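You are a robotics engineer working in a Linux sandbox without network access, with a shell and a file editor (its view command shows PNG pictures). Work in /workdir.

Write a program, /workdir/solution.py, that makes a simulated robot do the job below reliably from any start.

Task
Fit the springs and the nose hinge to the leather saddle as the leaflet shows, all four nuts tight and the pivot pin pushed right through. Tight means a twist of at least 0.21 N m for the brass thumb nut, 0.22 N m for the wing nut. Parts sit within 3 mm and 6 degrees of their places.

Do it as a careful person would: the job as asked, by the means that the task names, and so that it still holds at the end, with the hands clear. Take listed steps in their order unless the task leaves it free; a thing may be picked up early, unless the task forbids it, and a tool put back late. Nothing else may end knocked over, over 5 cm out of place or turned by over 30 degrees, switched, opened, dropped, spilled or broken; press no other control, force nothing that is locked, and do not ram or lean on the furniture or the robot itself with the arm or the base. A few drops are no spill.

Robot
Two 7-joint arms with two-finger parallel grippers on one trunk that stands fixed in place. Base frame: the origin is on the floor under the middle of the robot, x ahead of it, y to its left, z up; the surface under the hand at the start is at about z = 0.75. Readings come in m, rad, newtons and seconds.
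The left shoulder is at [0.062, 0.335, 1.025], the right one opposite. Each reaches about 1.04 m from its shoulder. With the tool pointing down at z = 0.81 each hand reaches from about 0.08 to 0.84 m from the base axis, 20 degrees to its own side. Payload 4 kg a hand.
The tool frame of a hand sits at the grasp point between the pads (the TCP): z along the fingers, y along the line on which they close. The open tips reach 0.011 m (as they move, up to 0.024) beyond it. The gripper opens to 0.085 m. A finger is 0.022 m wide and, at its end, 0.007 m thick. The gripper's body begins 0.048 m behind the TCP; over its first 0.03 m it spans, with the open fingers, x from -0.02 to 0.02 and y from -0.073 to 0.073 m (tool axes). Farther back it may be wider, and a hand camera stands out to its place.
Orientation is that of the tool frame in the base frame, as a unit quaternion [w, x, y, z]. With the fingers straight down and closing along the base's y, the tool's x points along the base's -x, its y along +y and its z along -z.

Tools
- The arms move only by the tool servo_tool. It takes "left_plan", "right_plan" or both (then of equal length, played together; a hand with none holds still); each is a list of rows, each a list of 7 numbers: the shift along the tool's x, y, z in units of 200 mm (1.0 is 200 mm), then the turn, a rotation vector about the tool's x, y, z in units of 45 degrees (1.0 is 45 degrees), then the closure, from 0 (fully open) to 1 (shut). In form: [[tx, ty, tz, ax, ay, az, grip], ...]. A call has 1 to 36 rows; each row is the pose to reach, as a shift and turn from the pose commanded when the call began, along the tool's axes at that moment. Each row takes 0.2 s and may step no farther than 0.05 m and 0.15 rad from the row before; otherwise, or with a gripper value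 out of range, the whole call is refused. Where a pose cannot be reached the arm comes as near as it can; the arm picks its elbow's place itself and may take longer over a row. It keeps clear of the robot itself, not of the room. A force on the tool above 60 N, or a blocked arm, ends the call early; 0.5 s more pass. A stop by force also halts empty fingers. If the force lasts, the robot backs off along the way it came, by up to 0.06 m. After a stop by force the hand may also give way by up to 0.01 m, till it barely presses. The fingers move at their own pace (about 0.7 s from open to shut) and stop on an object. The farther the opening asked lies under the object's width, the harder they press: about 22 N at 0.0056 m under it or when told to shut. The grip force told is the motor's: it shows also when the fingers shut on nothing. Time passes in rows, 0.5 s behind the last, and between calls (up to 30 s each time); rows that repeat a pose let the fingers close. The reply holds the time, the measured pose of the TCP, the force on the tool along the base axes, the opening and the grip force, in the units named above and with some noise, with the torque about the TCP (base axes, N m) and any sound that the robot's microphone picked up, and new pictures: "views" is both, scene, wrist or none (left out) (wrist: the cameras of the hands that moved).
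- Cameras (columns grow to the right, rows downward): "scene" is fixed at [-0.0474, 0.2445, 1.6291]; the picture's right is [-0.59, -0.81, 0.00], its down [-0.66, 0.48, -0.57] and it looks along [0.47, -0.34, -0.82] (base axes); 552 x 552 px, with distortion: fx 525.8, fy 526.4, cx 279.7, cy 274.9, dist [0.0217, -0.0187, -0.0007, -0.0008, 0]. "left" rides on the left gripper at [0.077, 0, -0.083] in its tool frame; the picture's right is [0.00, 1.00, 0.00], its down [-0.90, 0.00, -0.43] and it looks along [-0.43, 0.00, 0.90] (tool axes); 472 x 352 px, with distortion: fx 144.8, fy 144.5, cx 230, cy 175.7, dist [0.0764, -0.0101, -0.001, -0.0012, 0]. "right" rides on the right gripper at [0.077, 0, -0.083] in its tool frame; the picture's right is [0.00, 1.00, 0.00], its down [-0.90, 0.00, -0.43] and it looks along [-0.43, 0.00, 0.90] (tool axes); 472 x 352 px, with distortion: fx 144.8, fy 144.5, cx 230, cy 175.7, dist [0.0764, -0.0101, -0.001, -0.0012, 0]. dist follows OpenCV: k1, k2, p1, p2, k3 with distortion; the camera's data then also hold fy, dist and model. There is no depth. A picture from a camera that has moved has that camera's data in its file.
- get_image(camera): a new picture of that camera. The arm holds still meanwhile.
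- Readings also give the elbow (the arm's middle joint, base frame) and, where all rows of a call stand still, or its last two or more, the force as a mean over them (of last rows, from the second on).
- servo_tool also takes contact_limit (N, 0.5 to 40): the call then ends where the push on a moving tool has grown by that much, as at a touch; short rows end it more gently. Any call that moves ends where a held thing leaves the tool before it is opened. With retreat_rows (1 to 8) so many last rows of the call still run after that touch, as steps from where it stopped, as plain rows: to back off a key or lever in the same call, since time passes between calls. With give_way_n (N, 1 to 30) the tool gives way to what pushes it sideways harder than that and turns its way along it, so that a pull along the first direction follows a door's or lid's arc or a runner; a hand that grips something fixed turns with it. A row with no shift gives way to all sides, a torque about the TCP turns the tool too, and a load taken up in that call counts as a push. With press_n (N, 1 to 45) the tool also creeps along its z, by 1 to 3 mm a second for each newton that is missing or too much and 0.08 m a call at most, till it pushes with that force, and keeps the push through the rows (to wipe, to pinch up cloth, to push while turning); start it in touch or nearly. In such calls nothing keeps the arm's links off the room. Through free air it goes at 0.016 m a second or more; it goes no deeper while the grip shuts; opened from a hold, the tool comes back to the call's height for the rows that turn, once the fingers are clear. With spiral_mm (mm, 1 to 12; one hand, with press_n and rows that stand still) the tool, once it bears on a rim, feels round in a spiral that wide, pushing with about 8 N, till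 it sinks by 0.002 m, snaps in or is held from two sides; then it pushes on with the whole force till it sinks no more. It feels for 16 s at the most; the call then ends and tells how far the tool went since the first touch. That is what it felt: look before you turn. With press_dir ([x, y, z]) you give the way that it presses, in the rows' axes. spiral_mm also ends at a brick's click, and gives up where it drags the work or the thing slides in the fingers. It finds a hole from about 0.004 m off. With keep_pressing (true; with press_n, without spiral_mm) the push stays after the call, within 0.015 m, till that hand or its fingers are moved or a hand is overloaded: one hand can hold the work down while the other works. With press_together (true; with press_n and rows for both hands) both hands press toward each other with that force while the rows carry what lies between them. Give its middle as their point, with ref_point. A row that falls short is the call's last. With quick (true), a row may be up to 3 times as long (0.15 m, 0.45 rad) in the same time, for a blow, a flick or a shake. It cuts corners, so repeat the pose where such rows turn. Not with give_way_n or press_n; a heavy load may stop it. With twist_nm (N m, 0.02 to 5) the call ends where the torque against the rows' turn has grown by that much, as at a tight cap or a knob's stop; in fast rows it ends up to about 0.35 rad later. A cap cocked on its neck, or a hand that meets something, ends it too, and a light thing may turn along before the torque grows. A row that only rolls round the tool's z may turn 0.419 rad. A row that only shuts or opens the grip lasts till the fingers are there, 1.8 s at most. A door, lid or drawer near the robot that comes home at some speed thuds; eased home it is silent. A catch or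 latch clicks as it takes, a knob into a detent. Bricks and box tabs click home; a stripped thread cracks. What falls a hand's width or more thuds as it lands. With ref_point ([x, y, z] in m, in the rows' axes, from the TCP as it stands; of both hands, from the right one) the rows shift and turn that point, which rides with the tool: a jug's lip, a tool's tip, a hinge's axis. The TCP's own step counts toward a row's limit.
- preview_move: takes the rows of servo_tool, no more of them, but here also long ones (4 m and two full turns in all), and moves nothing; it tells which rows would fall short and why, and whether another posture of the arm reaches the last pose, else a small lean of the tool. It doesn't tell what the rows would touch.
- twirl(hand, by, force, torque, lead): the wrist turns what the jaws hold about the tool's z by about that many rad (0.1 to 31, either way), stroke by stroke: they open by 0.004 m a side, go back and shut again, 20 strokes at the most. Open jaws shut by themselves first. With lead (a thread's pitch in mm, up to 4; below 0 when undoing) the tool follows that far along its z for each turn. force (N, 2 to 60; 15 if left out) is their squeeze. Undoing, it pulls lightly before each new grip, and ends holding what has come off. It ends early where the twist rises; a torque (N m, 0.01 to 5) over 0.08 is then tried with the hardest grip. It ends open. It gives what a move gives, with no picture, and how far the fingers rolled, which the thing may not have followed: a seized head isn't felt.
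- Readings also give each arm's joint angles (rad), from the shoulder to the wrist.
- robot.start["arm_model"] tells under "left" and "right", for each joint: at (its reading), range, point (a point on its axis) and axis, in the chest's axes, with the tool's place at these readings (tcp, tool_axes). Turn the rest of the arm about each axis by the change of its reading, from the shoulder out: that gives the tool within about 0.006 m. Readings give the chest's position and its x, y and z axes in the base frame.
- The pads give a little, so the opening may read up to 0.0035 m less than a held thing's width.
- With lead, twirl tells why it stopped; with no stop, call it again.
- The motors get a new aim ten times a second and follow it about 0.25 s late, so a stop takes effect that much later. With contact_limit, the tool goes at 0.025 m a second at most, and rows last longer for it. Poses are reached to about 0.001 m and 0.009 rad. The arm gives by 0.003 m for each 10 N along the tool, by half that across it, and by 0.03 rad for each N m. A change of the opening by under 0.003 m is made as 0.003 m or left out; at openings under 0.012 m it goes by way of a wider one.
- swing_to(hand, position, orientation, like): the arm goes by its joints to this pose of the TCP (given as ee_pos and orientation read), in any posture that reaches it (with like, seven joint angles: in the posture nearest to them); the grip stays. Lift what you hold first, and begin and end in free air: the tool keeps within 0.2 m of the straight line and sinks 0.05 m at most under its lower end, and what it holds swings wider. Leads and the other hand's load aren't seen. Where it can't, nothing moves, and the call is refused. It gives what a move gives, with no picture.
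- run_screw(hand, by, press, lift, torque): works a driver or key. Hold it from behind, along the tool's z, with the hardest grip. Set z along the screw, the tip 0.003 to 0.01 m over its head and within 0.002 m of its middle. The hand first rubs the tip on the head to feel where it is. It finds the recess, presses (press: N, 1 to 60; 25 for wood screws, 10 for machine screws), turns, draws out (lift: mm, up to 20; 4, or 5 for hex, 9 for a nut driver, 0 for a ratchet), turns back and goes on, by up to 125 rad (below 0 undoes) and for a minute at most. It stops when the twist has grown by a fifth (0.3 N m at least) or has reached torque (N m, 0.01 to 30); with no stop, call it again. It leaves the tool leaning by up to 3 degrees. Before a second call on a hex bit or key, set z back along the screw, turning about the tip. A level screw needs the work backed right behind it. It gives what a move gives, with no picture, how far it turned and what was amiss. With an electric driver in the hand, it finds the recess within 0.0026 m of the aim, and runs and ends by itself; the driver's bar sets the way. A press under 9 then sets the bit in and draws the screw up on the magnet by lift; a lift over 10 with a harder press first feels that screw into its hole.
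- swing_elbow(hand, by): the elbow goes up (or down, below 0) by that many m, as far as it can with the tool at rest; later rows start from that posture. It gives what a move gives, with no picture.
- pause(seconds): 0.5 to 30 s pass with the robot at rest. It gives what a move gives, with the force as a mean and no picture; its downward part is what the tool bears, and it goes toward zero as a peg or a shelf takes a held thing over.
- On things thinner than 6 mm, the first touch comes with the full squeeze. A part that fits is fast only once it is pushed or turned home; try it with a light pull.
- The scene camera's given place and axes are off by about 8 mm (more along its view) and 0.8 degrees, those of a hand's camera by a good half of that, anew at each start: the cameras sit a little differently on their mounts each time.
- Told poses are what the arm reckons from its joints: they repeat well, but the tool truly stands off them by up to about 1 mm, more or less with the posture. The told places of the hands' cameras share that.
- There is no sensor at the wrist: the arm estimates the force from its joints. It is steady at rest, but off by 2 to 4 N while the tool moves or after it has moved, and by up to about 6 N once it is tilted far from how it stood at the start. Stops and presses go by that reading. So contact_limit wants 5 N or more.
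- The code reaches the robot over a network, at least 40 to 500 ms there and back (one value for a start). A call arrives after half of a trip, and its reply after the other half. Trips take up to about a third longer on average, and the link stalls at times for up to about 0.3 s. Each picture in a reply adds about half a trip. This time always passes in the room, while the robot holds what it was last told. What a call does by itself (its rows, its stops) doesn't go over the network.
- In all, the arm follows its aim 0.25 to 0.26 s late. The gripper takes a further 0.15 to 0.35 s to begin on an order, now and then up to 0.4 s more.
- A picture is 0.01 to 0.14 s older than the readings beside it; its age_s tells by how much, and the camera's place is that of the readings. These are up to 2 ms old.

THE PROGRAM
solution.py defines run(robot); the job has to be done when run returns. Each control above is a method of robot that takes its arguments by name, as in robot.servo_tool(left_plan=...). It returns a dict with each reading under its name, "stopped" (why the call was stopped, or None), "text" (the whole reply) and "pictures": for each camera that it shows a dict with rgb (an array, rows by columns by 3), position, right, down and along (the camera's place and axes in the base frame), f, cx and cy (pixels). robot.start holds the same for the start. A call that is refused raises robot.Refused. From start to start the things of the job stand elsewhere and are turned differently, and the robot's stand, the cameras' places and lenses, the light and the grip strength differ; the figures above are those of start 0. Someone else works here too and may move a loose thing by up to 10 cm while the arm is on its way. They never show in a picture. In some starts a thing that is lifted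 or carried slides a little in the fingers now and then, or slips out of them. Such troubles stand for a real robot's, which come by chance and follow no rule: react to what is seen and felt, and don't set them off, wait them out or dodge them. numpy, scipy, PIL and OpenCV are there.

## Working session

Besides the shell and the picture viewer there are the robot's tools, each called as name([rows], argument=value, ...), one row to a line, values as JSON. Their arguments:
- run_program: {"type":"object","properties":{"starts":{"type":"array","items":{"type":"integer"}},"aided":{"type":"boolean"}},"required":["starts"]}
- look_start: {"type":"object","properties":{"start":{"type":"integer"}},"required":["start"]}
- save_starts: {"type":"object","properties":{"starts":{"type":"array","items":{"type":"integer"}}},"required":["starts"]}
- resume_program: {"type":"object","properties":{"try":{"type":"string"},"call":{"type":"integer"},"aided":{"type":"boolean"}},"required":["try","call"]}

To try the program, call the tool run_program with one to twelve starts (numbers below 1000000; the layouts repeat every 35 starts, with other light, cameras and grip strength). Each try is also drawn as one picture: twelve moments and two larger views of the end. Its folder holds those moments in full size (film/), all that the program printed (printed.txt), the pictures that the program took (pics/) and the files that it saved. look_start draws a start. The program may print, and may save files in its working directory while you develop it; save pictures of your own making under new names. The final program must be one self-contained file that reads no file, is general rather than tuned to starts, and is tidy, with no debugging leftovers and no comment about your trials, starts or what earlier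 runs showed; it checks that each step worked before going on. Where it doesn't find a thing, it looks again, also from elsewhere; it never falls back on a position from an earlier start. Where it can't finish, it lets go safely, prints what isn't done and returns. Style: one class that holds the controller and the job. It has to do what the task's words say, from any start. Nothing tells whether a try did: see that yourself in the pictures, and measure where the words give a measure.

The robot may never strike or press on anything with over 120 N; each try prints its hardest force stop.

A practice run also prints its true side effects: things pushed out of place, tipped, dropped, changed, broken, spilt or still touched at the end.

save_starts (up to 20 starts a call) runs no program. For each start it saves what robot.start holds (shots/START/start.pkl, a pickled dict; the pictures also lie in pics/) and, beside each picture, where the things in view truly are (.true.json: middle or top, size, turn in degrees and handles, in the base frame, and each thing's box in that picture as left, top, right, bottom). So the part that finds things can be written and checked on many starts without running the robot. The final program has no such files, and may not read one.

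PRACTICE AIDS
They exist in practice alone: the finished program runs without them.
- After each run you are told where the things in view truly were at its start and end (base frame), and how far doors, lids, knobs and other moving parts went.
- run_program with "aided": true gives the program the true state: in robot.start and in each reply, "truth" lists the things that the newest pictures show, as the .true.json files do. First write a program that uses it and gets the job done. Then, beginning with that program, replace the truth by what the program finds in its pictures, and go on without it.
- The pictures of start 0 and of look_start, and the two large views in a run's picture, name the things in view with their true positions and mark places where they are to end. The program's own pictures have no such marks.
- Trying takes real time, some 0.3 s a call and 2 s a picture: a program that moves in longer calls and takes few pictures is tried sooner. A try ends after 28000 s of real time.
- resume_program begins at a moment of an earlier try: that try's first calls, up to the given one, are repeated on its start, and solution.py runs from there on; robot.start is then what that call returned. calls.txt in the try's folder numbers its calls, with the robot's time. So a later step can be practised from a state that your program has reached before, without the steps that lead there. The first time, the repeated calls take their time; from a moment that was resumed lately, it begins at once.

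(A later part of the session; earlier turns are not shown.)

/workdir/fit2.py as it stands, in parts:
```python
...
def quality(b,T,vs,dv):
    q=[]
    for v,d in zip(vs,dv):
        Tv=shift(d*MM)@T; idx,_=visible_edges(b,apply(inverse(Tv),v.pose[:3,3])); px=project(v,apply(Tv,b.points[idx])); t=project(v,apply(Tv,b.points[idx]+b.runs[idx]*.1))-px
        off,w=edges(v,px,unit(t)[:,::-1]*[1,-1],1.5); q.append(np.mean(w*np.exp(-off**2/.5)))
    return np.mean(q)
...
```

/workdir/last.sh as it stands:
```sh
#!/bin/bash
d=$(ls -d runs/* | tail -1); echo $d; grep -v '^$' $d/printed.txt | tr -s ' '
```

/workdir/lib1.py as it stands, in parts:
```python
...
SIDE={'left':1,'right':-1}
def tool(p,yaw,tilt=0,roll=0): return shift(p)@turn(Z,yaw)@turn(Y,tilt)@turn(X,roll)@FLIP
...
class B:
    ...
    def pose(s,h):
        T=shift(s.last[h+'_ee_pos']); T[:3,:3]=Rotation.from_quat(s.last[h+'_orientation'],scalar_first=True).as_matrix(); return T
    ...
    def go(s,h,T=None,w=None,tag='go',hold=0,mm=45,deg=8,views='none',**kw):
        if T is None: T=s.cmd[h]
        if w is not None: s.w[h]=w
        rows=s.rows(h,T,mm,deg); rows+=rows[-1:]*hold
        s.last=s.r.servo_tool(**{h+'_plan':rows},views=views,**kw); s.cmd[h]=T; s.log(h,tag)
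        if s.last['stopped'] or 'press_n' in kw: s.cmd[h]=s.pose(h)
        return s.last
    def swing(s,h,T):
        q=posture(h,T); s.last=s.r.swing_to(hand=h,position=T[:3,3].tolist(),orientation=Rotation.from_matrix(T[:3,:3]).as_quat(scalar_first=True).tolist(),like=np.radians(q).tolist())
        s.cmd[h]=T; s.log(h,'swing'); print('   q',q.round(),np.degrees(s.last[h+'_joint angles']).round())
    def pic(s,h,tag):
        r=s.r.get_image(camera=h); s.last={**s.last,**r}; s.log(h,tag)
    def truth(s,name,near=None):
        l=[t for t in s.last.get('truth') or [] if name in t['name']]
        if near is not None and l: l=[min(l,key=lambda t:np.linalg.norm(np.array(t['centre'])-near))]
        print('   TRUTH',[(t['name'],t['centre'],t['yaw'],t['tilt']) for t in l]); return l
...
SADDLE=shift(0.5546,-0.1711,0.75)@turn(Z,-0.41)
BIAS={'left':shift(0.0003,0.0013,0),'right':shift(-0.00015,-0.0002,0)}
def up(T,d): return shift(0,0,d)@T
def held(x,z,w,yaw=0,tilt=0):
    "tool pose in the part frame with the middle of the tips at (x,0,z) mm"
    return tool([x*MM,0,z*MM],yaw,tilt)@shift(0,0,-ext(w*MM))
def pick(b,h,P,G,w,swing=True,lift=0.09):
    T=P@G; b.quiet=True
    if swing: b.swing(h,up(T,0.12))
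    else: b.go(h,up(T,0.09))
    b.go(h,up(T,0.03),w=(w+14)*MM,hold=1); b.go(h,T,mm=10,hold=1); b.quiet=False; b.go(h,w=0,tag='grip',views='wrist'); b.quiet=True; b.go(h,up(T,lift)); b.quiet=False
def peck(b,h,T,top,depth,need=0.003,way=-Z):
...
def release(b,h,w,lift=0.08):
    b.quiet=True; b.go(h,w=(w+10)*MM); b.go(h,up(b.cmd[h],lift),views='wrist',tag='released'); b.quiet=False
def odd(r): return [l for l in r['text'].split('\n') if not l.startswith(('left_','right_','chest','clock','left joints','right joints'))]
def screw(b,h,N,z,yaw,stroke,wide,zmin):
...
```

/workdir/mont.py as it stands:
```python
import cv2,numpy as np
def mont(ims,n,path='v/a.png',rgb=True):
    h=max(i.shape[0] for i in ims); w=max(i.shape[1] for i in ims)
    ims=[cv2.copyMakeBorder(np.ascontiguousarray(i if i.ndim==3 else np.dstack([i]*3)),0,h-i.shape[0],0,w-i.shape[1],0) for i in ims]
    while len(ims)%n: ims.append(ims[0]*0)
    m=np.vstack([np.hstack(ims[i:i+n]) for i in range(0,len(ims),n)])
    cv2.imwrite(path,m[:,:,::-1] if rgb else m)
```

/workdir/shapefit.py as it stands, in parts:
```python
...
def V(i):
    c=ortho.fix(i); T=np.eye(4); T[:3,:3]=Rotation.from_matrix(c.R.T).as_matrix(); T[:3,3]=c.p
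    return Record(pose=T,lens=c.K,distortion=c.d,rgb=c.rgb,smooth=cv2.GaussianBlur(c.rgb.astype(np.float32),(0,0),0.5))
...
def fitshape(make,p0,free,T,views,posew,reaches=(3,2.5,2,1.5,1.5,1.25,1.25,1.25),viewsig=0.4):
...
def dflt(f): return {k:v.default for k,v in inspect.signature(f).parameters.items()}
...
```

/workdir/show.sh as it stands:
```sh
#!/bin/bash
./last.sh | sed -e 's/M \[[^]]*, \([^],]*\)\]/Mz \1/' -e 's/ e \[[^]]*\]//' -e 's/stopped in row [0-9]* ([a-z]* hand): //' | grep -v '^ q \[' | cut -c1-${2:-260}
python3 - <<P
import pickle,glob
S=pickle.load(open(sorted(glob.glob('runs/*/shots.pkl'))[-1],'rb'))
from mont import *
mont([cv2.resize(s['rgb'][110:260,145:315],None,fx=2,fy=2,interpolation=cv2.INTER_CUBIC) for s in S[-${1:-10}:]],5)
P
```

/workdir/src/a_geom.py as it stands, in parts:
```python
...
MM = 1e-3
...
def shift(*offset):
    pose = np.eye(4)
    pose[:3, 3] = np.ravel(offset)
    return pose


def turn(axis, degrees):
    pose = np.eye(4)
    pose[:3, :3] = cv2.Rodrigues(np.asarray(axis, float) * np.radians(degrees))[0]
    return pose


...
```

```bash
cd /workdir; ./show.sh 10 200; tail -1 $(ls -d runs/*|tail -1)/calls.txt
```

```text
runs/019_start0
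491.6 grip p [ 621.2 -352.4 814. ] F [0.2, 0.7, 2.0] Mz 0.06 w 23.9 22.1 
495.8 go p [ 365.7 -169.3 972.4] F [-0.3, -0.2, -0.1] Mz -0.14 w 23.9 22.1 
497.1 go p [ 366.2 -169.1 902. ] F [-0.7, 1.0, 0.1] Mz 0.03 w 23.9 21.3 
504.8 peck 0.0 0.0 p [ 367.2 -170.1 874.5] F [-0.2, 0.5, 1.6] Mz 0.14 w 23.9 20.9 ['TOUCH']
 depth 21.6
512.8 peck 1.0 0.0 p [ 365.8 -170.4 874.5] F [-0.1, -1.1, 1.2] Mz -0.02 w 23.9 21.8 ['TOUCH']
 depth 21.6
520.3 peck 0.5 0.9 p [ 365.7 -171.2 874.5] F [0.1, 0.3, 3.6] Mz 0.12 w 23.9 21.8 ['TOUCH']
 depth 21.6
527.9 peck -0.5 0.9 p [ 365.6 -169.3 874.7] F [-0.3, 0.1, 3.2] Mz -0.08 w 23.9 21.8 ['TOUCH']
 depth 21.4
535.9 peck -1.0 0.0 p [ 366.8 -169. 874.8] F [0.9, 0.3, 0.8] Mz 0.23 w 23.9 22.2 ['TOUCH']
 depth 21.3
543.7 peck -0.5 -0.9 p [ 366.8 -169. 874.4] F [-0.1, -0.1, 1.5] Mz -0.02 w 23.9 21.6 ['TOUCH']
 depth 21.7
551.4 peck 0.5 -0.9 p [ 367.5 -171. 874.6] F [0.7, -0.8, 2.1] Mz 0.22 w 23.9 22.0 ['TOUCH']
 depth 21.5
559.0 peck 2.0 0.0 p [ 366.8 -171.9 874.5] F [-0.4, 0.3, 1.6] Mz 0.25 w 23.9 22.1 ['TOUCH']
 depth 21.6
566.5 peck 1.7 1.0 p [ 364.8 -171.8 874.6] F [-1.5, 1.3, 3.2] Mz 0.08 w 23.9 21.3 ['TOUCH']
 depth 21.5
574.4 peck 1.0 1.7 p [ 364.6 -170.3 874.5] F [0.1, -0.5, 2.4] Mz 0.0 w 23.9 22.0 ['TOUCH']
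 depth 21.6
582.1 peck 0.0 2.0 p [ 365. -170. 874.7] F [-0.2, 1.0, 2.9] Mz 0.04 w 23.9 21.7 ['TOUCH']
 depth 21.4
589.6 peck -1.0 1.7 p [ 364.4 -169.4 874.5] F [-0.4, -0.8, 2.3] Mz -0.05 w 23.9 21.5 ['TOUCH']
 depth 21.6
597.5 peck -1.7 1.0 p [ 366.1 -167.9 874.6] F [-0.3, -0.6, 1.9] Mz -0.03 w 23.9 21.3 ['TOUCH']
 depth 21.5
605.4 peck -2.0 0.0 p [ 366.4 -168.3 874.7] F [0.4, 0.3, 1.7] Mz 0.08 w 23.9 21.5 ['TOUCH']
 depth 21.4
613.1 peck -1.7 -1.0 p [ 367.1 -168.1 874.6] F [-0.8, 0.2, 1.2] Mz 0.01 w 23.9 21.9 ['TOUCH']
 depth 21.5
621.0 peck -1.0 -1.7 p [ 367.7 -169. 874.5] F [0.8, -0.6, 1.7] Mz 0.16 w 23.9 21.8 ['TOUCH']
 depth 21.6
628.9 peck -0.0 -2.0 p [ 368.8 -169.6 874.6] F [-0.8, 0.4, 2.0] Mz 0.05 w 23.9 21.9 ['TOUCH']
 depth 21.5
636.4 peck 1.0 -1.7 p [ 368.6 -171.4 874.7] F [-0.5, 0.6, 3.1] Mz 0.06 w 23.9 22.0 ['TOUCH']
 depth 21.4
643.9 peck 1.7 -1.0 p [ 367.6 -171.4 874.5] F [0.1, 1.3, 2.4] Mz -0.04 w 23.9 22.0 ['TOUCH']
 depth 21.6
 TRUTH [('pivot block', [0.367, -0.172, 0.847], 0.0, 0)]
 TRUTH [('pivot block', [0.364, -0.172, 0.846], -1.0, 7)]
 TRUTH [('nose hinge', [0.421, -0.171, 0.827], -91.0, 0)]
655.4 grip p [ 626.8 -442.5 798.2] F [1.0, 0.8, 2.6] Mz -0.18 w 16.7 21.7 
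661.1 go p [ 366.5 -256.2 948.8] F [-1.3, -0.6, 0.5] Mz -0.1 w 16.7 22.0 
662.6 go p [ 365.9 -255.8 848.4] F [0.0, 0.4, 2.7] Mz 0.13 w 16.7 22.0 
 TRUTH [('pivot pin', [0.366, -0.229, 0.83], -90.0, 6)]
667.6 peck 0.0 0.0 p [ 365.9 -240.7 848.3] F [0.5, -1.3, 1.6] Mz -0.11 w 16.7 21.4 ['TOUCH']
 depth 8.0
669.0 go p [ 365.8 -240.7 848.3] F [0.3, -0.7, 1.5] Mz -0.11 w 16.7 22.1 
 TRUTH [('pivot pin', [0.366, -0.214, 0.83], -90.0, 6)]
 TRUTH [('nose hinge', [0.421, -0.171, 0.827], -91.0, 0)]
 TRUTH [('pivot block', [0.364, -0.168, 0.846], -1.0, 7)]
670.9 go p [ 365.5 -240.7 848.3] F [0.9, -0.9, 1.7] Mz -0.08 w 16.7 21.7 ['TOUCH']
 TRUTH [('pivot pin', [0.366, -0.214, 0.83], -90.0, 6)]
 TRUTH [('nose hinge', [0.421, -0.171, 0.827], -91.0, 0)]
673.0 go p [ 365.3 -240.5 848.4] F [-0.7, 0.3, 2.2] Mz -0.11 w 16.7 21.5 ['TOUCH']
 TRUTH [('pivot pin', [0.366, -0.213, 0.83], -91.0, 6)]
 TRUTH [('nose hinge', [0.421, -0.169, 0.827], -91.0, 0)]
680.8 go p [ 364.2 -202.7 847.9] F [-3.7, -8.5, 3.0] Mz 0.31 w 16.7 22.1 
 TRUTH [('pivot pin', [0.364, -0.176, 0.83], -89.0, 8)]
 TRUTH [('nose hinge', [0.421, -0.143, 0.827], -101.0, 0)]
271 680.8 s servo_tool
```

View /workdir/v/a.png

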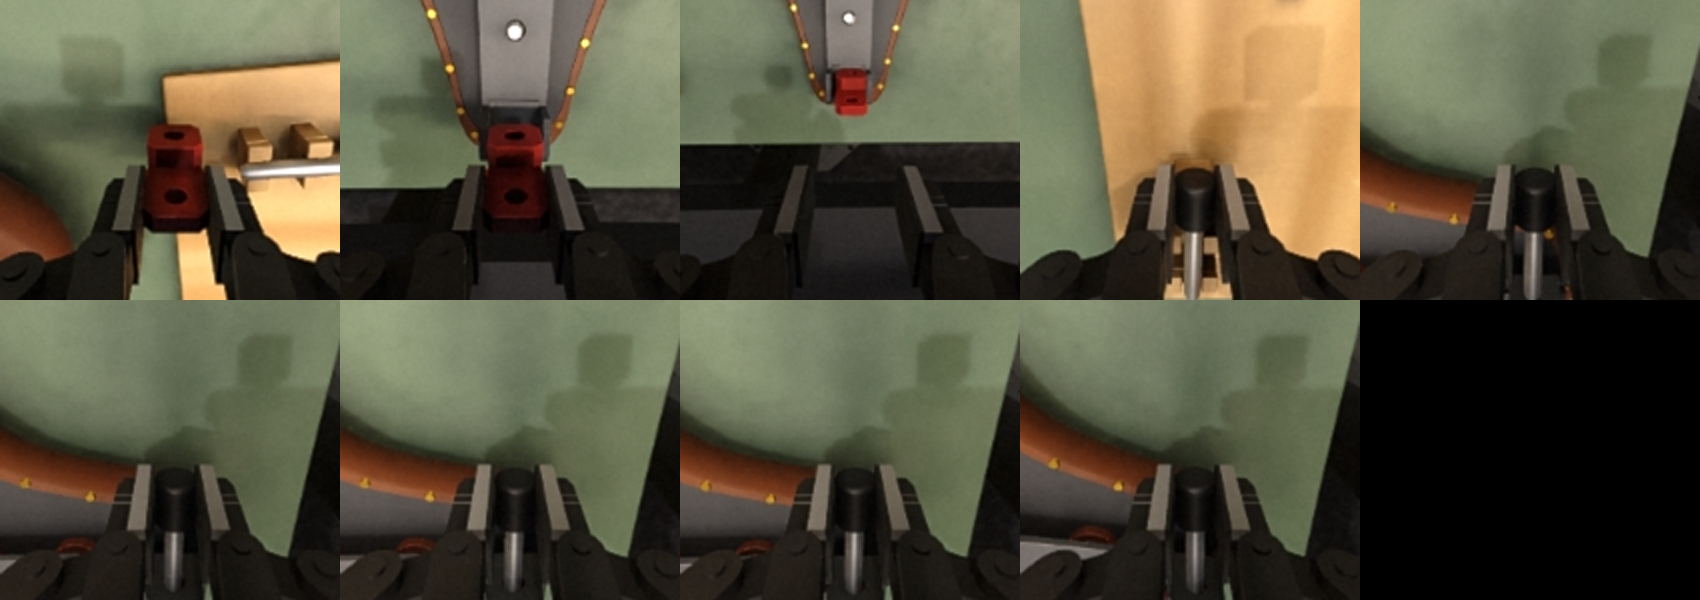

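```bash
cd /workdir
cat src/a_geom.py lib1.py > solution.py; cat >> solution.py <<'P'
def run(robot):
    b=B(robot); h='right'; b.w[h]=0.046; b.quiet=True
    b.go(h,up(b.cmd[h],0.14))
    G=held(0,30,23.7,0); pick(b,h,shift(.621,-.353,.76)@turn(Z,1.3),G,23.7,lift=0.16)
    T=BIAS[h]@SADDLE@shift(-188*MM,0,68*MM)@turn(Z,90)@G
    b.go(h,up(T,0.1)); b.go(h,up(T,0.03),views='wrist'); peck(b,h,T,24*MM,27*MM,need=0.0225); b.truth('block'); release(b,h,23.7,0.12); b.truth('block'); b.truth('nose')
    P=shift(.624,-.416,.7795)@turn(Z,-84)@shift(.0145,0,0)
    G=held(12,-6,16.6,180); pick(b,h,P,G,16.6,lift=0.16)
    T=BIAS[h]@SADDLE@shift(-188*MM,-18.7*MM,80.3*MM)@turn(Z,-90)@G; way=SADDLE[:3,1]
    S=shift(-way*.055)@T; b.go(h,up(S,.1)); b.go(h,S,views='wrist'); b.truth('pin')
    peck(b,h,T,48*MM,50*MM,way=way); b.go(h,views='wrist',hold=2); b.truth('pin'); b.truth('nose'); b.truth('block')
    for lim in (5,5):
        b.go(h,shift(way*.002)@T,contact_limit=lim,mm=1,views='wrist'); b.truth('pin'); b.truth('nose')
    print('\n'*2500)
P
```

```text
(no output)
```

resume_program(try="017_start0", call=210, aided=true)

```text
start 0: the program ran to its end; ended at 542 s after 24 calls; force stops 0; side effects: seat pin is still touched; picture: runs/020_start0/film.png
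truly, at the start (base frame, m): coil spring middle [0.655, 0.037, 0.769], turned -90.0 degrees; spring cup middle [0.761, 0.066, 0.757], turned -172.0 degrees; thick leather washer middle [0.44, 0.12, 0.77], turned -90.0 degrees; coil spring middle [0.565, 0.114, 0.794], turned 123.0 degrees; spring cup middle [0.299, 0.14, 0.757], turned 141.0 degrees; thick leather washer middle [0.44, 0.055, 0.77], turned -90.0 degrees; spring cross bar middle [0.473, -0.56, 0.783], turned -11.0 degrees; thick leather washer middle [0.375, 0.12, 0.77], turned -90.0 degrees; hinge spacer middle [0.511, 0.128, 0.765], turned 155.0 degrees; thick leather washer middle [0.375, 0.055, 0.77], turned -90.0 degrees; hinge spacer middle [0.726, 0.149, 0.755], turned 16.0 degrees; nose hinge middle [0.493, -0.477, 0.782], turned -86.0 degrees; pivot block middle [0.622, -0.35, 0.787], turned -1.0 degrees; pivot pin middle [0.623, -0.413, 0.78], turned -86.0 degrees; brass thumb nut middle [0.575, 0.197, 0.767], turned -90.0 degrees; brass thumb nut middle [0.507, 0.197, 0.767], turned -90.0 degrees
truly, at the end (base frame, m): coil spring middle [0.655, 0.037, 0.769], turned -90.0 degrees; spring cup middle [0.761, 0.066, 0.757], turned -172.0 degrees; thick leather washer middle [0.44, 0.12, 0.77], turned -90.0 degrees; coil spring middle [0.565, 0.114, 0.794], turned 123.0 degrees; spring cup middle [0.299, 0.14, 0.757], turned 141.0 degrees; spring cross bar middle [0.48, -0.568, 0.783], turned -9.0 degrees; thick leather washer middle [0.375, 0.12, 0.77], turned -90.0 degrees; nose hinge middle [0.421, -0.171, 0.827], turned -91.0 degrees; pivot block middle [0.367, -0.169, 0.844], turned 89.0 degrees; pivot pin middle [0.366, -0.175, 0.83], turned -90.0 degrees; brass thumb nut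 middle [0.575, 0.197, 0.767], turned -90.0 degrees; brass thumb nut middle [0.507, 0.197, 0.767], turned -90.0 degrees; wing nut middle [0.381, -0.407, 0.768], turned -74.0 degrees; wing nut middle [0.476, -0.17, 0.828], turned -128.0 degrees; leather saddle middle [0.482, -0.17, 0.824], turned -90.0 degrees; rib board middle [0.53, -0.47, 0.765], turned -84.0 degrees
```

```bash
cd /workdir; ./show.sh 10 200; tail -1 $(ls -d runs/*|tail -1)/calls.txt
```

```text
runs/020_start0
491.5 grip p [ 620.9 -352.5 814.3] F [0.1, 0.7, 2.7] Mz 0.0 w 23.9 21.6 
497.3 go p [ 366. -170.1 971. ] F [0.2, 1.2, -0.9] Mz -0.16 w 23.9 22.0 
499.2 go p [ 367.8 -169.9 902.4] F [1.3, -0.9, -0.9] Mz 0.02 w 23.9 21.9 
507.6 peck 0.0 0.0 p [ 367.4 -170. 871.8] F [-0.3, 0.8, 2.3] Mz -0.01 w 23.9 21.6 ['TOUCH']
 depth 24.3
 TRUTH [('pivot block', [0.367, -0.17, 0.844], 90.0, 0)]
 TRUTH [('pivot block', [0.368, -0.17, 0.844], 90.0, 0)]
 TRUTH [('nose hinge', [0.421, -0.171, 0.827], -90.0, 0)]
519.0 grip p [ 626.8 -442.5 798.1] F [-0.6, -0.5, 1.5] Mz -0.05 w 16.7 21.6 
524.7 go p [ 366.6 -256.1 948.8] F [-0.7, 0.5, 0.6] Mz -0.04 w 16.7 21.7 
526.2 go p [ 366. -255.2 848.4] F [-0.5, 0.2, 2.6] Mz -0.01 w 16.7 22.0 
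 TRUTH [('pivot pin', [0.366, -0.228, 0.83], -91.0, 6)]
535.3 peck 0.0 0.0 p [ 366.3 -202. 847.8] F [-0.2, -1.4, 0.4] Mz 0.07 w 16.7 22.2 ['TOUCH']
 depth 46.7
537.5 go p [ 365.9 -202.1 848.3] F [0.3, -0.8, 0.2] Mz 0.04 w 16.7 21.5 
 TRUTH [('pivot pin', [0.366, -0.175, 0.83], -90.0, 6)]
 TRUTH [('nose hinge', [0.421, -0.171, 0.827], -91.0, 0)]
 TRUTH [('pivot block', [0.367, -0.169, 0.844], 89.0, 0)]
539.6 go p [ 365.9 -201.8 848.2] F [0.5, -0.5, 2.0] Mz 0.03 w 16.7 21.8 ['TOUCH']
 TRUTH [('pivot pin', [0.366, -0.175, 0.83], -90.0, 6)]
 TRUTH [('nose hinge', [0.421, -0.171, 0.827], -91.0, 0)]
541.5 go p [ 366. -201.9 847.9] F [0.6, -1.1, 2.6] Mz 0.03 w 16.7 22.1 ['TOUCH']
 TRUTH [('pivot pin', [0.366, -0.175, 0.83], -90.0, 6)]
 TRUTH [('nose hinge', [0.421, -0.171, 0.827], -91.0, 0)]
234 541.5 s servo_tool
```

View /workdir/v/a.png

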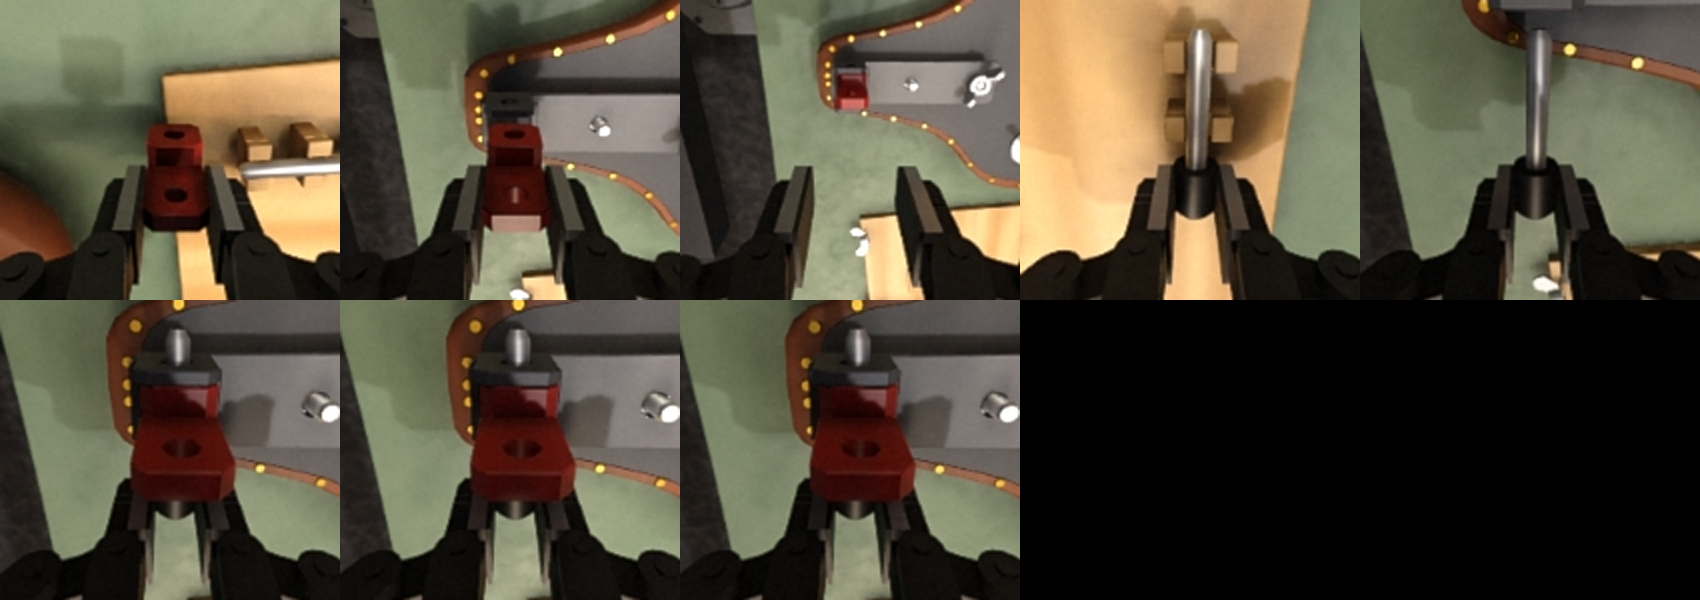

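```bash
cd /workdir
cat > fit4.py <<'P'
from fit2 import *
vs=[V(i) for i in (20,19,18,21,15)]; R=[]
for tilt in (-5,5):
    b,T,dv=fitshape(bar,dflt(bar),[],shift(.473,-.56,.783)@turn(Z,-11)@turn(Y,tilt)@shift(0,0,-.016),vs,np.full(6,5.),reaches=(4,3,3,2,1.5,1.25)); R.append((quality(b,T,vs,dv),T))
print([r[0] for r in R]); T=max(R,key=lambda r:r[0])[1]
b,T,dv=fitshape(bar,dflt(bar),list(dflt(bar)),T,vs,np.full(6,5.),reaches=(4,3,3,2,1.5,1.25,1.25)); print(T,quality(b,T,vs,dv))
P
python3 fit4.py
cat src/a_geom.py lib1.py > solution.py; cat >> solution.py <<'P'
def run(robot):
    b=B(robot); h='right'; b.w[h]=0.0; b.quiet=True
    b.go(h,w=.03); b.go(h,shift(0,-.07,0.04)@b.cmd[h],views='wrist'); b.truth('pin'); b.go(h,up(b.cmd[h],0.12))
    def park(h): b.quiet=True; b.swing(h,tool([0.35,0.35 if h=='left' else -.5,1.0],-90*SIDE[h]))
    def put(h,G,w,z,side,yaw=0,lift=0.08):
        T=BIAS[h]@SADDLE@shift(0,side*.075,z*MM)@turn(Z,yaw)@G; top=(148-z)*MM
        b.quiet=True; b.swing(h,up(T,top+0.04)); peck(b,h,T,top,top+.003); release(b,h,w,lift)
    G=held(0,40,36,0); pick(b,h,shift(.565,.114,.76),G,36,lift=0.15); put(h,G,36,48,-1); b.truth('coil')
    G=held(0,3,40,0); pick(b,h,shift(.299,.14,.75),G,40,lift=0.2); put(h,G,40,109,-1); b.truth('cup')
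    G=held(0,1,28,0); pick(b,h,shift(.375,.12,.767),G,28,lift=0.18); put(h,G,28,123,-1); b.truth('washer')
    park(h); h='left'
    P=shift(.655,.037,.768)@turn(Y,-90)@shift(0,0,-.034); G=held(0,46,36,0,40)@shift(0,0,.010)
    pick(b,h,P,G,36,lift=0.22); put(h,G,36,48,1,90,lift=0.12); b.truth('coil')
    G=held(0,5,40,0,-20); pick(b,h,shift(.761,.066,.75),G,40,lift=0.2); put(h,G,40,109,1); b.truth('cup')
    G=held(0,1,28,0); pick(b,h,shift(.44,.12,.767),G,28,lift=0.18); put(h,G,28,123,1); b.truth('washer')
    park(h); h='right'
    G=held(0,8,6,90); pick(b,h,shift(.48,-.568,.783)@turn(Z,-9)@turn(Y,-5)@shift(0,0,-.016),G,7,lift=0.2); put(h,G,7,129,0,-90); b.truth('bar')
    print('\n'*2500)
P
```

```text
{} pos [ 473.43 -560.61  767.57] step [-0.81 -0.52  0.58  1.91 -0.1  -0.47]
{} pos [ 471.49 -560.21  765.45] step [ 0.1  -0.49 -1.61  1.02 -2.74 -0.37]
[np.float64(0.47724966693312404), np.float64(0.2625772690851038)]
{'l': 93.52, 'w': 13.73, 't': 5.81, 'h': 74.23, 'r': 4.78, 'lt': 3.82, 'lw': 13.78, 'lh': 31.07, 'hz': 20.25, 'hr': 4.22} pos [ 473.84 -560.57  766.96] step [ 0.34  0.1  -0.65 -0.43 -0.19 -0.03]
[[ 0.98  0.2  -0.1   0.47]
 [-0.2   0.98 -0.01 -0.56]
 [ 0.09  0.03  1.    0.77]
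 [ 0.    0.    0.    1.  ]] 0.581970923115523
```

resume_program(try="020_start0", call=234, aided=true)

```text
start 0: the program ran to its end; ended at 760 s after 75 calls; force stops 0; side effects: none; picture: runs/021_start0/film.png
truly, at the start (base frame, m): coil spring middle [0.655, 0.037, 0.769], turned -90.0 degrees; spring cup middle [0.761, 0.066, 0.757], turned -172.0 degrees; thick leather washer middle [0.44, 0.12, 0.77], turned -90.0 degrees; coil spring middle [0.565, 0.114, 0.794], turned 123.0 degrees; spring cup middle [0.299, 0.14, 0.757], turned 141.0 degrees; thick leather washer middle [0.44, 0.055, 0.77], turned -90.0 degrees; spring cross bar middle [0.473, -0.56, 0.783], turned -11.0 degrees; thick leather washer middle [0.375, 0.12, 0.77], turned -90.0 degrees; hinge spacer middle [0.511, 0.128, 0.765], turned 155.0 degrees; thick leather washer middle [0.375, 0.055, 0.77], turned -90.0 degrees; hinge spacer middle [0.726, 0.149, 0.755], turned 16.0 degrees; nose hinge middle [0.493, -0.477, 0.782], turned -86.0 degrees; pivot block middle [0.622, -0.35, 0.787], turned -1.0 degrees; pivot pin middle [0.623, -0.413, 0.78], turned -86.0 degrees; brass thumb nut middle [0.575, 0.197, 0.767], turned -90.0 degrees; brass thumb nut middle [0.507, 0.197, 0.767], turned -90.0 degrees
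truly, at the end (base frame, m): coil spring middle [0.555, -0.094, 0.833], turned 23.0 degrees; spring cup middle [0.555, -0.095, 0.868], turned -172.0 degrees; thick leather washer middle [0.554, -0.095, 0.878], turned -94.0 degrees; coil spring middle [0.554, -0.246, 0.833], turned 123.0 degrees; spring cup middle [0.555, -0.245, 0.868], turned 140.0 degrees; spring cross bar middle [0.554, -0.171, 0.897], turned -90.0 degrees; thick leather washer middle [0.554, -0.246, 0.878], turned -90.0 degrees; nose hinge middle [0.421, -0.171, 0.827], turned -91.0 degrees; pivot block middle [0.367, -0.169, 0.844], turned 89.0 degrees; pivot pin middle [0.366, -0.175, 0.829], turned -91.0 degrees; brass thumb nut middle [0.575, 0.197, 0.767], turned -90.0 degrees; brass thumb nut middle [0.507, 0.197, 0.767], turned -90.0 degrees; wing nut middle [0.381, -0.407, 0.768], turned -74.0 degrees; wing nut middle [0.476, -0.17, 0.828], turned -128.0 degrees; leather saddle middle [0.482, -0.17, 0.824], turned -90.0 degrees; leaflet middle [0.853, -0.21, 0.883], turned -90.0 degrees
```

```bash
cd /workdir; ./show.sh 15 170; tail -1 $(ls -d runs/*|tail -1)/calls.txt
```

```text
runs/021_start0
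 TRUTH [('pivot pin', [0.366, -0.175, 0.829], -91.0, 12)]
558.8 grip p [565.1 114.2 823.6] F [-0.7, -0.1, 0.8] Mz 0.06 w 37.6 21.2 
573.1 peck 0.0 0.0 p [ 554.4 -246.1 862.7] F [0.1, -0.1, 1.6] Mz 0.13 w 37.6 22.0 ['TOUCH']
 depth 98.4
 TRUTH [('coil spring', [0.655, 0.037, 0.769], -90.0, 90), ('coil spring', [0.554, -0.246, 0.833], 123.0, 0)]
585.6 grip p [298.7 140.1 775.5] F [0.9, -0.5, 2.3] Mz 0.2 w 41.0 21.4 
601.4 peck 0.0 0.0 p [ 553.9 -245.8 886.7] F [0.5, 0.7, 3.6] Mz 0.12 w 41.0 21.9 ['TOUCH']
 depth 36.9
 TRUTH [('spring cup', [0.761, 0.066, 0.757], -172.0, 0), ('spring cup', [0.555, -0.245, 0.868], 140.0, 0)]
613.2 grip p [375. 120. 791.6] F [-0.3, 0.7, 2.3] Mz 0.06 w 28.1 21.7 
628.1 peck 0.0 0.0 p [ 553.6 -246.2 899.6] F [-0.1, 1.0, 1.1] Mz 0.08 w 28.1 22.0 ['TOUCH']
 depth 23.2
 TRUTH [('thick leather washer', [0.44, 0.12, 0.77], -90.0, 0), ('thick leather washer', [0.476, -0.17, 0.799], -91.0, 0), ('thick leather washer', [0.554, -0.246, 0.878]
654.5 grip p [633.6 37. 776. ] F [-0.7, 1.4, -0.7] Mz -0.27 w 37.6 22.0 
673.3 peck 0.0 0.0 p [555.5 -87. 854.5] F [0.5, -0.4, 0.2] Mz -0.05 w 37.6 21.5 ['TOUCH']
 depth 99.5
 TRUTH [('coil spring', [0.555, -0.094, 0.833], 23.0, 180), ('coil spring', [0.554, -0.246, 0.833], 123.0, 0)]
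687.5 grip p [753.4 66. 776. ] F [-1.1, 0.5, -0.7] Mz 0.01 w 41.4 21.2 
701.2 peck 0.0 0.0 p [547.7 -95.6 887.1] F [0.1, 1.8, -0.7] Mz -0.15 w 41.4 21.9 ['TOUCH']
 depth 37.1
 TRUTH [('spring cup', [0.555, -0.095, 0.868], -172.0, 0), ('spring cup', [0.555, -0.245, 0.868], 140.0, 0)]
711.7 grip p [439.4 119.9 791.7] F [-1.0, 0.5, 0.9] Mz 0.08 w 28.1 21.9 
722.4 peck 0.0 0.0 p [554.5 -95.3 914.9] F [-0.1, -1.8, 0.9] Mz 0.06 w 28.1 21.5 ['TOUCH']
 depth 7.9
 TRUTH [('thick leather washer', [0.555, -0.095, 0.878], -94.0, 0), ('thick leather washer', [0.476, -0.17, 0.799], -91.0, 0), ('thick leather washer', [0.554, -0.246, 0.
740.2 grip p [ 478.6 -567.5 799.1] F [-0.8, 0.0, 2.4] Mz 0.03 w 8.0 21.6 
756.9 peck 0.0 0.0 p [ 554.6 -170.9 913.3] F [0.8, -0.1, -0.4] Mz -0.02 w 8.0 21.5 ['TOUCH']
 depth 17.0
 TRUTH [('spring cross bar', [0.554, -0.171, 0.897], -90.0, 0)]
309 759.5 s servo_tool
```

View /workdir/v/a.png

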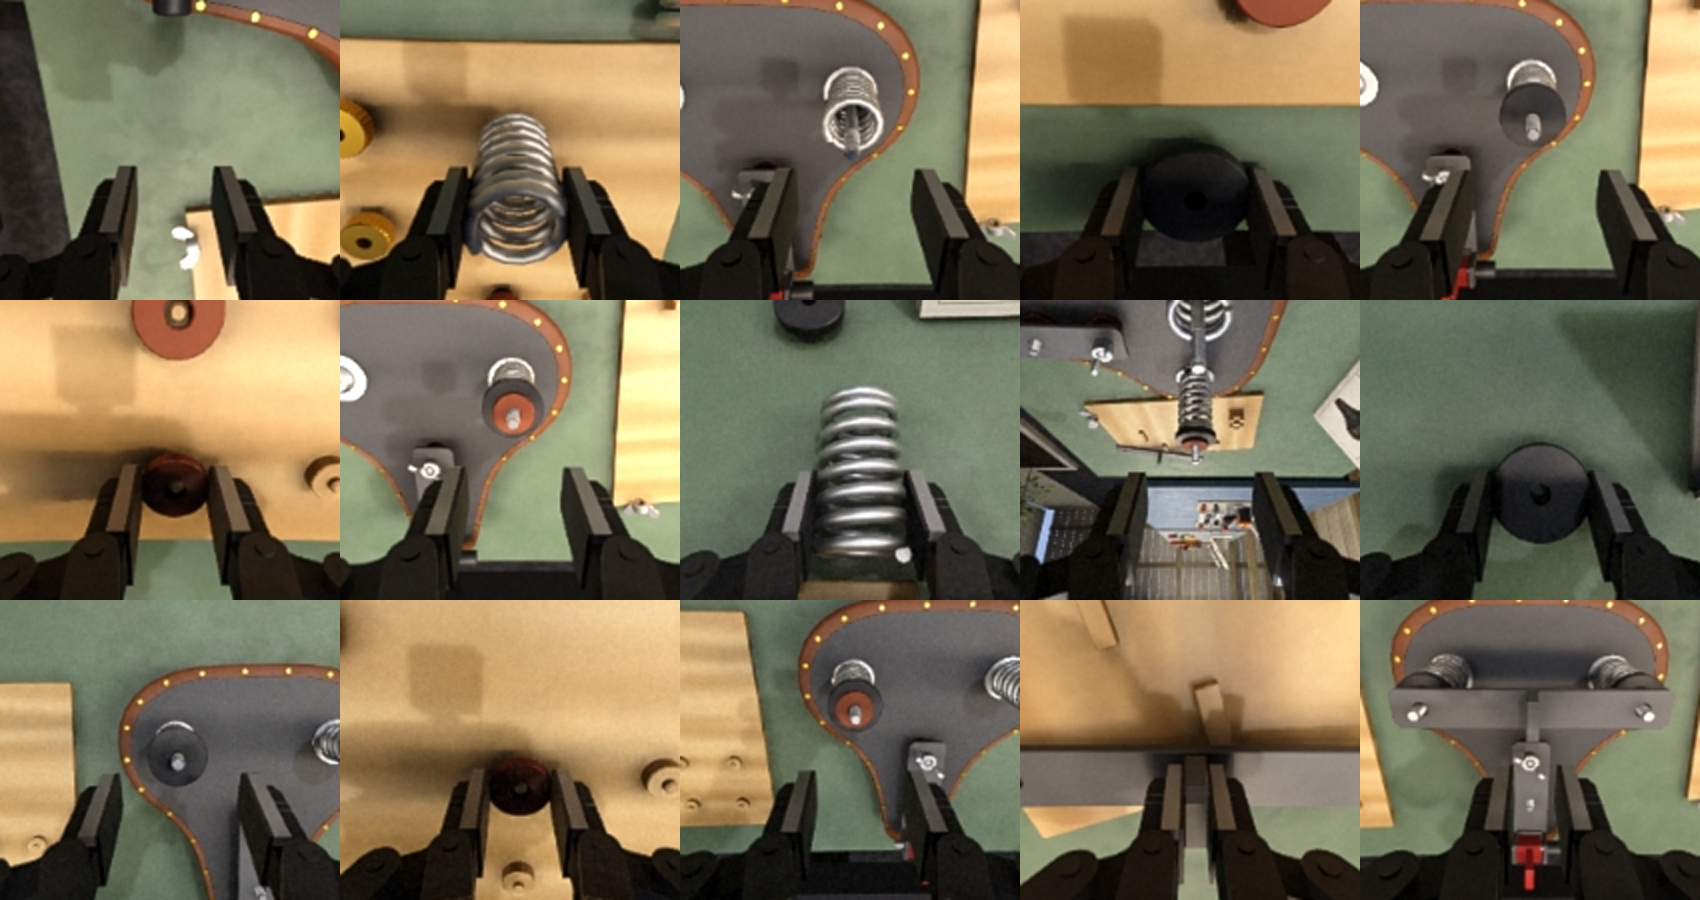

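```bash
cd /workdir
cat src/a_geom.py lib1.py > solution.py; cat >> solution.py <<'P'
def run(robot):
    b=B(robot); h='right'; b.w[h]=0.017; b.quiet=True
    G=held(0,4,26,50); pick(b,h,shift(.507,.197,.76),G,26,lift=0.2)
    N=lambda z,yaw: BIAS[h]@SADDLE@shift(0,-.075,z*MM)@held(0,4,26,yaw)
    b.swing(h,N(190,160)); b.go(h,N(152,160),hold=1); b.go(h,N(140,160),contact_limit=5,mm=1,views='wrist',tag='touch'); z=(b.pose(h)[2,3]-N(0,0)[2,3])*1e3; print(z)
    b.go(h,N(z-.7,160),hold=1)
    screw(b,h,N,z-.7,160,300,36,130)
    for k in range(4):
        b.go(h,b.cmd[h]@turn(Z,-20)); b.go(h,w=0); b.go(h,b.cmd[h]@turn(Z,20),deg=4,hold=2); b.go(h,w=.036,hold=2,views='wrist'); b.truth('thumb',N(140,0)[:3,3])
    print('\n'*2500)
P
```

```text
(no output)
```

resume_program(try="021_start0", call=309, aided=true)

```text
start 0: the program ran to its end; ended at 923 s after 55 calls; force stops 0; side effects: none; picture: runs/022_start0/film.png
truly, at the start (base frame, m): coil spring middle [0.655, 0.037, 0.769], turned -90.0 degrees; spring cup middle [0.761, 0.066, 0.757], turned -172.0 degrees; thick leather washer middle [0.44, 0.12, 0.77], turned -90.0 degrees; coil spring middle [0.565, 0.114, 0.794], turned 123.0 degrees; spring cup middle [0.299, 0.14, 0.757], turned 141.0 degrees; thick leather washer middle [0.44, 0.055, 0.77], turned -90.0 degrees; spring cross bar middle [0.473, -0.56, 0.783], turned -11.0 degrees; thick leather washer middle [0.375, 0.12, 0.77], turned -90.0 degrees; hinge spacer middle [0.511, 0.128, 0.765], turned 155.0 degrees; thick leather washer middle [0.375, 0.055, 0.77], turned -90.0 degrees; hinge spacer middle [0.726, 0.149, 0.755], turned 16.0 degrees; nose hinge middle [0.493, -0.477, 0.782], turned -86.0 degrees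; pivot block middle [0.622, -0.35, 0.787], turned -1.0 degrees; pivot pin middle [0.623, -0.413, 0.78], turned -86.0 degrees; brass thumb nut middle [0.575, 0.197, 0.767], turned -90.0 degrees; brass thumb nut middle [0.507, 0.197, 0.767], turned -90.0 degrees
truly, at the end (base frame, m): coil spring middle [0.555, -0.095, 0.833], turned 22.0 degrees; spring cup middle [0.555, -0.095, 0.868], turned -172.0 degrees; thick leather washer middle [0.555, -0.095, 0.878], turned -90.0 degrees; coil spring middle [0.554, -0.246, 0.833], turned 123.0 degrees; spring cup middle [0.555, -0.246, 0.868], turned 140.0 degrees; spring cross bar middle [0.555, -0.171, 0.897], turned -90.0 degrees; thick leather washer middle [0.555, -0.246, 0.878], turned -90.0 degrees; nose hinge middle [0.421, -0.171, 0.827], turned -91.0 degrees; pivot block middle [0.367, -0.169, 0.844], turned 89.0 degrees; pivot pin middle [0.366, -0.175, 0.828], turned -91.0 degrees; brass thumb nut middle [0.575, 0.197, 0.767], turned -90.0 degrees; brass thumb nut middle [0.554, -0.246, 0.894], turned -34.0 degrees; wing nut middle [0.381, -0.407, 0.768], turned -74.0 degrees; wing nut middle [0.476, -0.17, 0.828], turned -128.0 degrees; leather saddle middle [0.482, -0.17, 0.824], turned -90.0 degrees; rib board middle [0.53, -0.47, 0.765], turned -84.0 degrees
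```

```bash
cd /workdir; ./show.sh 5 220; tail -1 $(ls -d runs/*|tail -1)/calls.txt
```

```text
runs/022_start0
769.4 grip p [506.8 196.9 788. ] F [0.7, -0.6, 2.2] Mz 0.03 w 27.7 21.4 
779.9 swing p [ 554.1 -246.6 967.9] F [1.5, 1.0, 2.1] Mz 0.01 w 27.7 21.6 
781.1 go p [ 553.7 -245.8 929.7] F [0.4, 1.3, 0.1] Mz -0.01 w 27.7 21.3 
783.9 touch p [ 554. -245.6 922.4] F [2.1, 0.6, 2.0] Mz 0.02 w 27.4 21.4 ['TOUCH']
144.44727321205653
785.3 go p [ 553.8 -245.5 922.4] F [1.4, 3.2, 3.7] Mz 0.0 w 27.4 22.1 
792.1 142.71 300 [0.5539, -0.2458, 0.9212] 0.0274 [1.0, 2.7, 0.5] []
804.0 141.66 300 [0.5543, -0.2455, 0.9195] 0.0274 [0.7, 3.7, 1.7] []
815.4 140.62 300 [0.5541, -0.2454, 0.9189] 0.0274 [-1.5, 2.1, 2.2] []
827.1 139.58 300 [0.5544, -0.2453, 0.9179] 0.0274 [1.8, 2.2, 1.9] []
838.9 138.53 300 [0.5539, -0.2457, 0.9168] 0.027 [-1.0, 3.6, 1.4] []
850.6 137.49 300 [0.554, -0.2457, 0.9159] 0.027 [-2.1, 1.8, 1.4] []
862.2 136.45 300 [0.5543, -0.2452, 0.9151] 0.027 [2.1, 1.4, 0.8] []
871.0 136.12 95 [0.5538, -0.2467, 0.9141] 0.0274 [1.1, -0.5, 0.3] ['the torque grew by the amount asked; the commanded pose is now the measured one']
[0.22, 0.18, 0.19, 0.16, 0.29, 0.06, 0.12, 0.23, 0.23, 0.29, 0.05, -0.05, 0.15, 0.24] -0.01
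894.8 go p [ 553.8 -246. 914.1] F [1.3, -0.2, 1.2] Mz -0.01 w 36.9 0.2 
896.2 go p [ 553.8 -245.9 914. ] F [1.2, -0.1, 1.5] Mz 0.0 w 28.1 22.3 
898.5 go p [ 553.3 -246.1 914. ] F [-1.8, 1.0, 1.1] Mz 0.14 w 27.4 21.6 
900.4 go p [ 554.1 -246.4 914.2] F [0.5, 1.4, 0.6] Mz 0.04 w 36.9 0.1 
 TRUTH [('brass thumb nut', [0.554, -0.246, 0.894], -32.0, 0)]
902.0 go p [ 554.1 -246.5 914.5] F [-0.1, 0.1, 1.0] Mz 0.01 w 36.9 0.1 
903.5 go p [ 553.7 -245.9 914.5] F [-0.9, 1.5, 1.7] Mz -0.05 w 28.1 21.6 
905.8 go p [ 553.3 -246.1 914.2] F [-0.9, 0.5, 1.7] Mz 0.15 w 27.4 21.9 
907.7 go p [ 553.7 -246.4 913.7] F [0.0, -0.2, 2.3] Mz -0.09 w 36.9 0.0 
 TRUTH [('brass thumb nut', [0.554, -0.246, 0.894], -33.0, 0)]
909.3 go p [ 553.8 -246.2 914.1] F [1.5, -0.4, 2.1] Mz -0.07 w 36.9 0.0 
911.1 go p [ 553.6 -245.8 914.1] F [0.9, 0.3, 1.9] Mz -0.05 w 28.1 21.2 
913.4 go p [ 553.1 -245.9 914.1] F [-0.9, 3.9, 2.9] Mz 0.09 w 27.4 21.5 
915.2 go p [ 553.8 -246.5 914.3] F [0.9, 1.9, 2.4] Mz -0.11 w 36.5 0.0 
 TRUTH [('brass thumb nut', [0.554, -0.246, 0.894], -33.0, 0)]
916.8 go p [ 553.9 -246.3 914.1] F [0.1, 0.1, 1.7] Mz 0.0 w 36.5 0.0 
918.2 go p [ 553.8 -246. 914.3] F [-0.5, 0.9, 1.8] Mz 0.06 w 28.1 21.6 
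920.5 go p [ 553.6 -245.9 914.3] F [1.3, -1.3, 2.6] Mz 0.3 w 27.4 21.4 
922.3 go p [ 553.6 -245.9 914.3] F [1.7, -1.1, 2.7] Mz 0.05 w 36.5 0.1 
 TRUTH [('brass thumb nut', [0.554, -0.246, 0.894], -34.0, 0)]
364 922.3 s servo_tool
```

View /workdir/v/a.png

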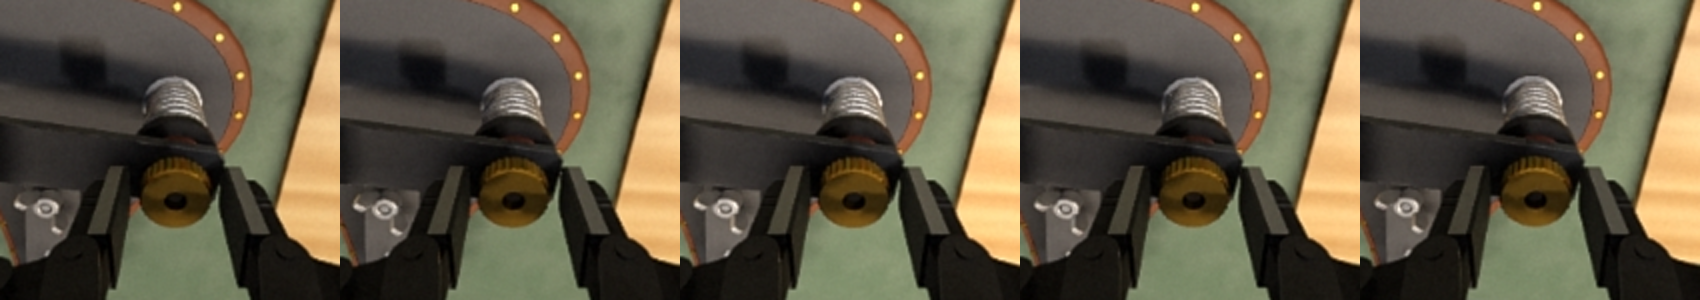

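```bash
cd /workdir
cat src/a_geom.py lib1.py > solution.py; cat >> solution.py <<'P'
def run(robot):
    b=B(robot); h='right'; b.w[h]=0.036; b.quiet=True
    N=lambda z,yaw: BIAS[h]@SADDLE@shift(0,-.075,z*MM)@held(0,4,26,yaw)
    def nut(): b.pic(h,'p'); return [t['yaw'] for t in b.last['truth'] if 'thumb' in t['name'] and t['centre'][2]>.8]
    for a in (4,8,12,16,20,24,28,32):
        b.go(h,N(136.1,0),hold=1); b.go(h,w=0); w=b.last['right_grip_width']; b.go(h,N(136.1,-a),deg=8,hold=3); r=b.last; b.go(h,w=.036,hold=3)
        print(a,w,r['right_grip_width'],r['right_gripper_force'],round(r['right_moment'][2]-b.last['right_moment'][2],2),nut())
    for tq in (0.25,0.3,0.4):
        b.last=robot.twirl(hand=h,by=1.5,force=60,torque=tq,lead=1.25); print(b.last['clock'],odd(b.last),b.last['right_gripper_force'],nut())
    print('\n'*2500)
P
```

```text
(no output)
```

resume_program(try="022_start0", call=364, aided=true)

```text
start 0: the program ran to its end; ended at 1021 s after 46 calls; force stops 0; side effects: none; picture: runs/023_start0/film.png
truly, at the start (base frame, m): coil spring middle [0.655, 0.037, 0.769], turned -90.0 degrees; spring cup middle [0.761, 0.066, 0.757], turned -172.0 degrees; thick leather washer middle [0.44, 0.12, 0.77], turned -90.0 degrees; coil spring middle [0.565, 0.114, 0.794], turned 123.0 degrees; spring cup middle [0.299, 0.14, 0.757], turned 141.0 degrees; thick leather washer middle [0.44, 0.055, 0.77], turned -90.0 degrees; spring cross bar middle [0.473, -0.56, 0.783], turned -11.0 degrees; thick leather washer middle [0.375, 0.12, 0.77], turned -90.0 degrees; hinge spacer middle [0.511, 0.128, 0.765], turned 155.0 degrees; thick leather washer middle [0.375, 0.055, 0.77], turned -90.0 degrees; hinge spacer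 middle [0.726, 0.149, 0.755], turned 16.0 degrees; nose hinge middle [0.493, -0.477, 0.782], turned -86.0 degrees; pivot block middle [0.622, -0.35, 0.787], turned -1.0 degrees; pivot pin middle [0.623, -0.413, 0.78], turned -86.0 degrees; brass thumb nut middle [0.575, 0.197, 0.767], turned -90.0 degrees; brass thumb nut middle [0.507, 0.197, 0.767], turned -90.0 degrees
truly, at the end (base frame, m): coil spring middle [0.555, -0.095, 0.833], turned 22.0 degrees; spring cup middle [0.555, -0.096, 0.868], turned -172.0 degrees; coil spring middle [0.554, -0.246, 0.833], turned 123.0 degrees; spring cup middle [0.555, -0.246, 0.868], turned 140.0 degrees; thick leather washer middle [0.476, -0.17, 0.799], turned -91.0 degrees; spring cross bar middle [0.555, -0.171, 0.897], turned -90.0 degrees; thick leather washer middle [0.554, -0.246, 0.878], turned -90.0 degrees; thick leather washer middle [0.421, -0.17, 0.799], turned -91.0 degrees; nose hinge middle [0.421, -0.171, 0.827], turned -91.0 degrees; pivot block middle [0.367, -0.169, 0.844], turned 89.0 degrees; pivot pin middle [0.366, -0.175, 0.828], turned -91.0 degrees; brass thumb nut middle [0.575, 0.197, 0.767], turned -90.0 degrees; brass thumb nut middle [0.554, -0.246, 0.894], turned -38.0 degrees; wing nut middle [0.381, -0.407, 0.768], turned -74.0 degrees; wing nut middle [0.476, -0.17, 0.828], turned -128.0 degrees; leather saddle middle [0.482, -0.17, 0.824], turned -90.0 degrees
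```

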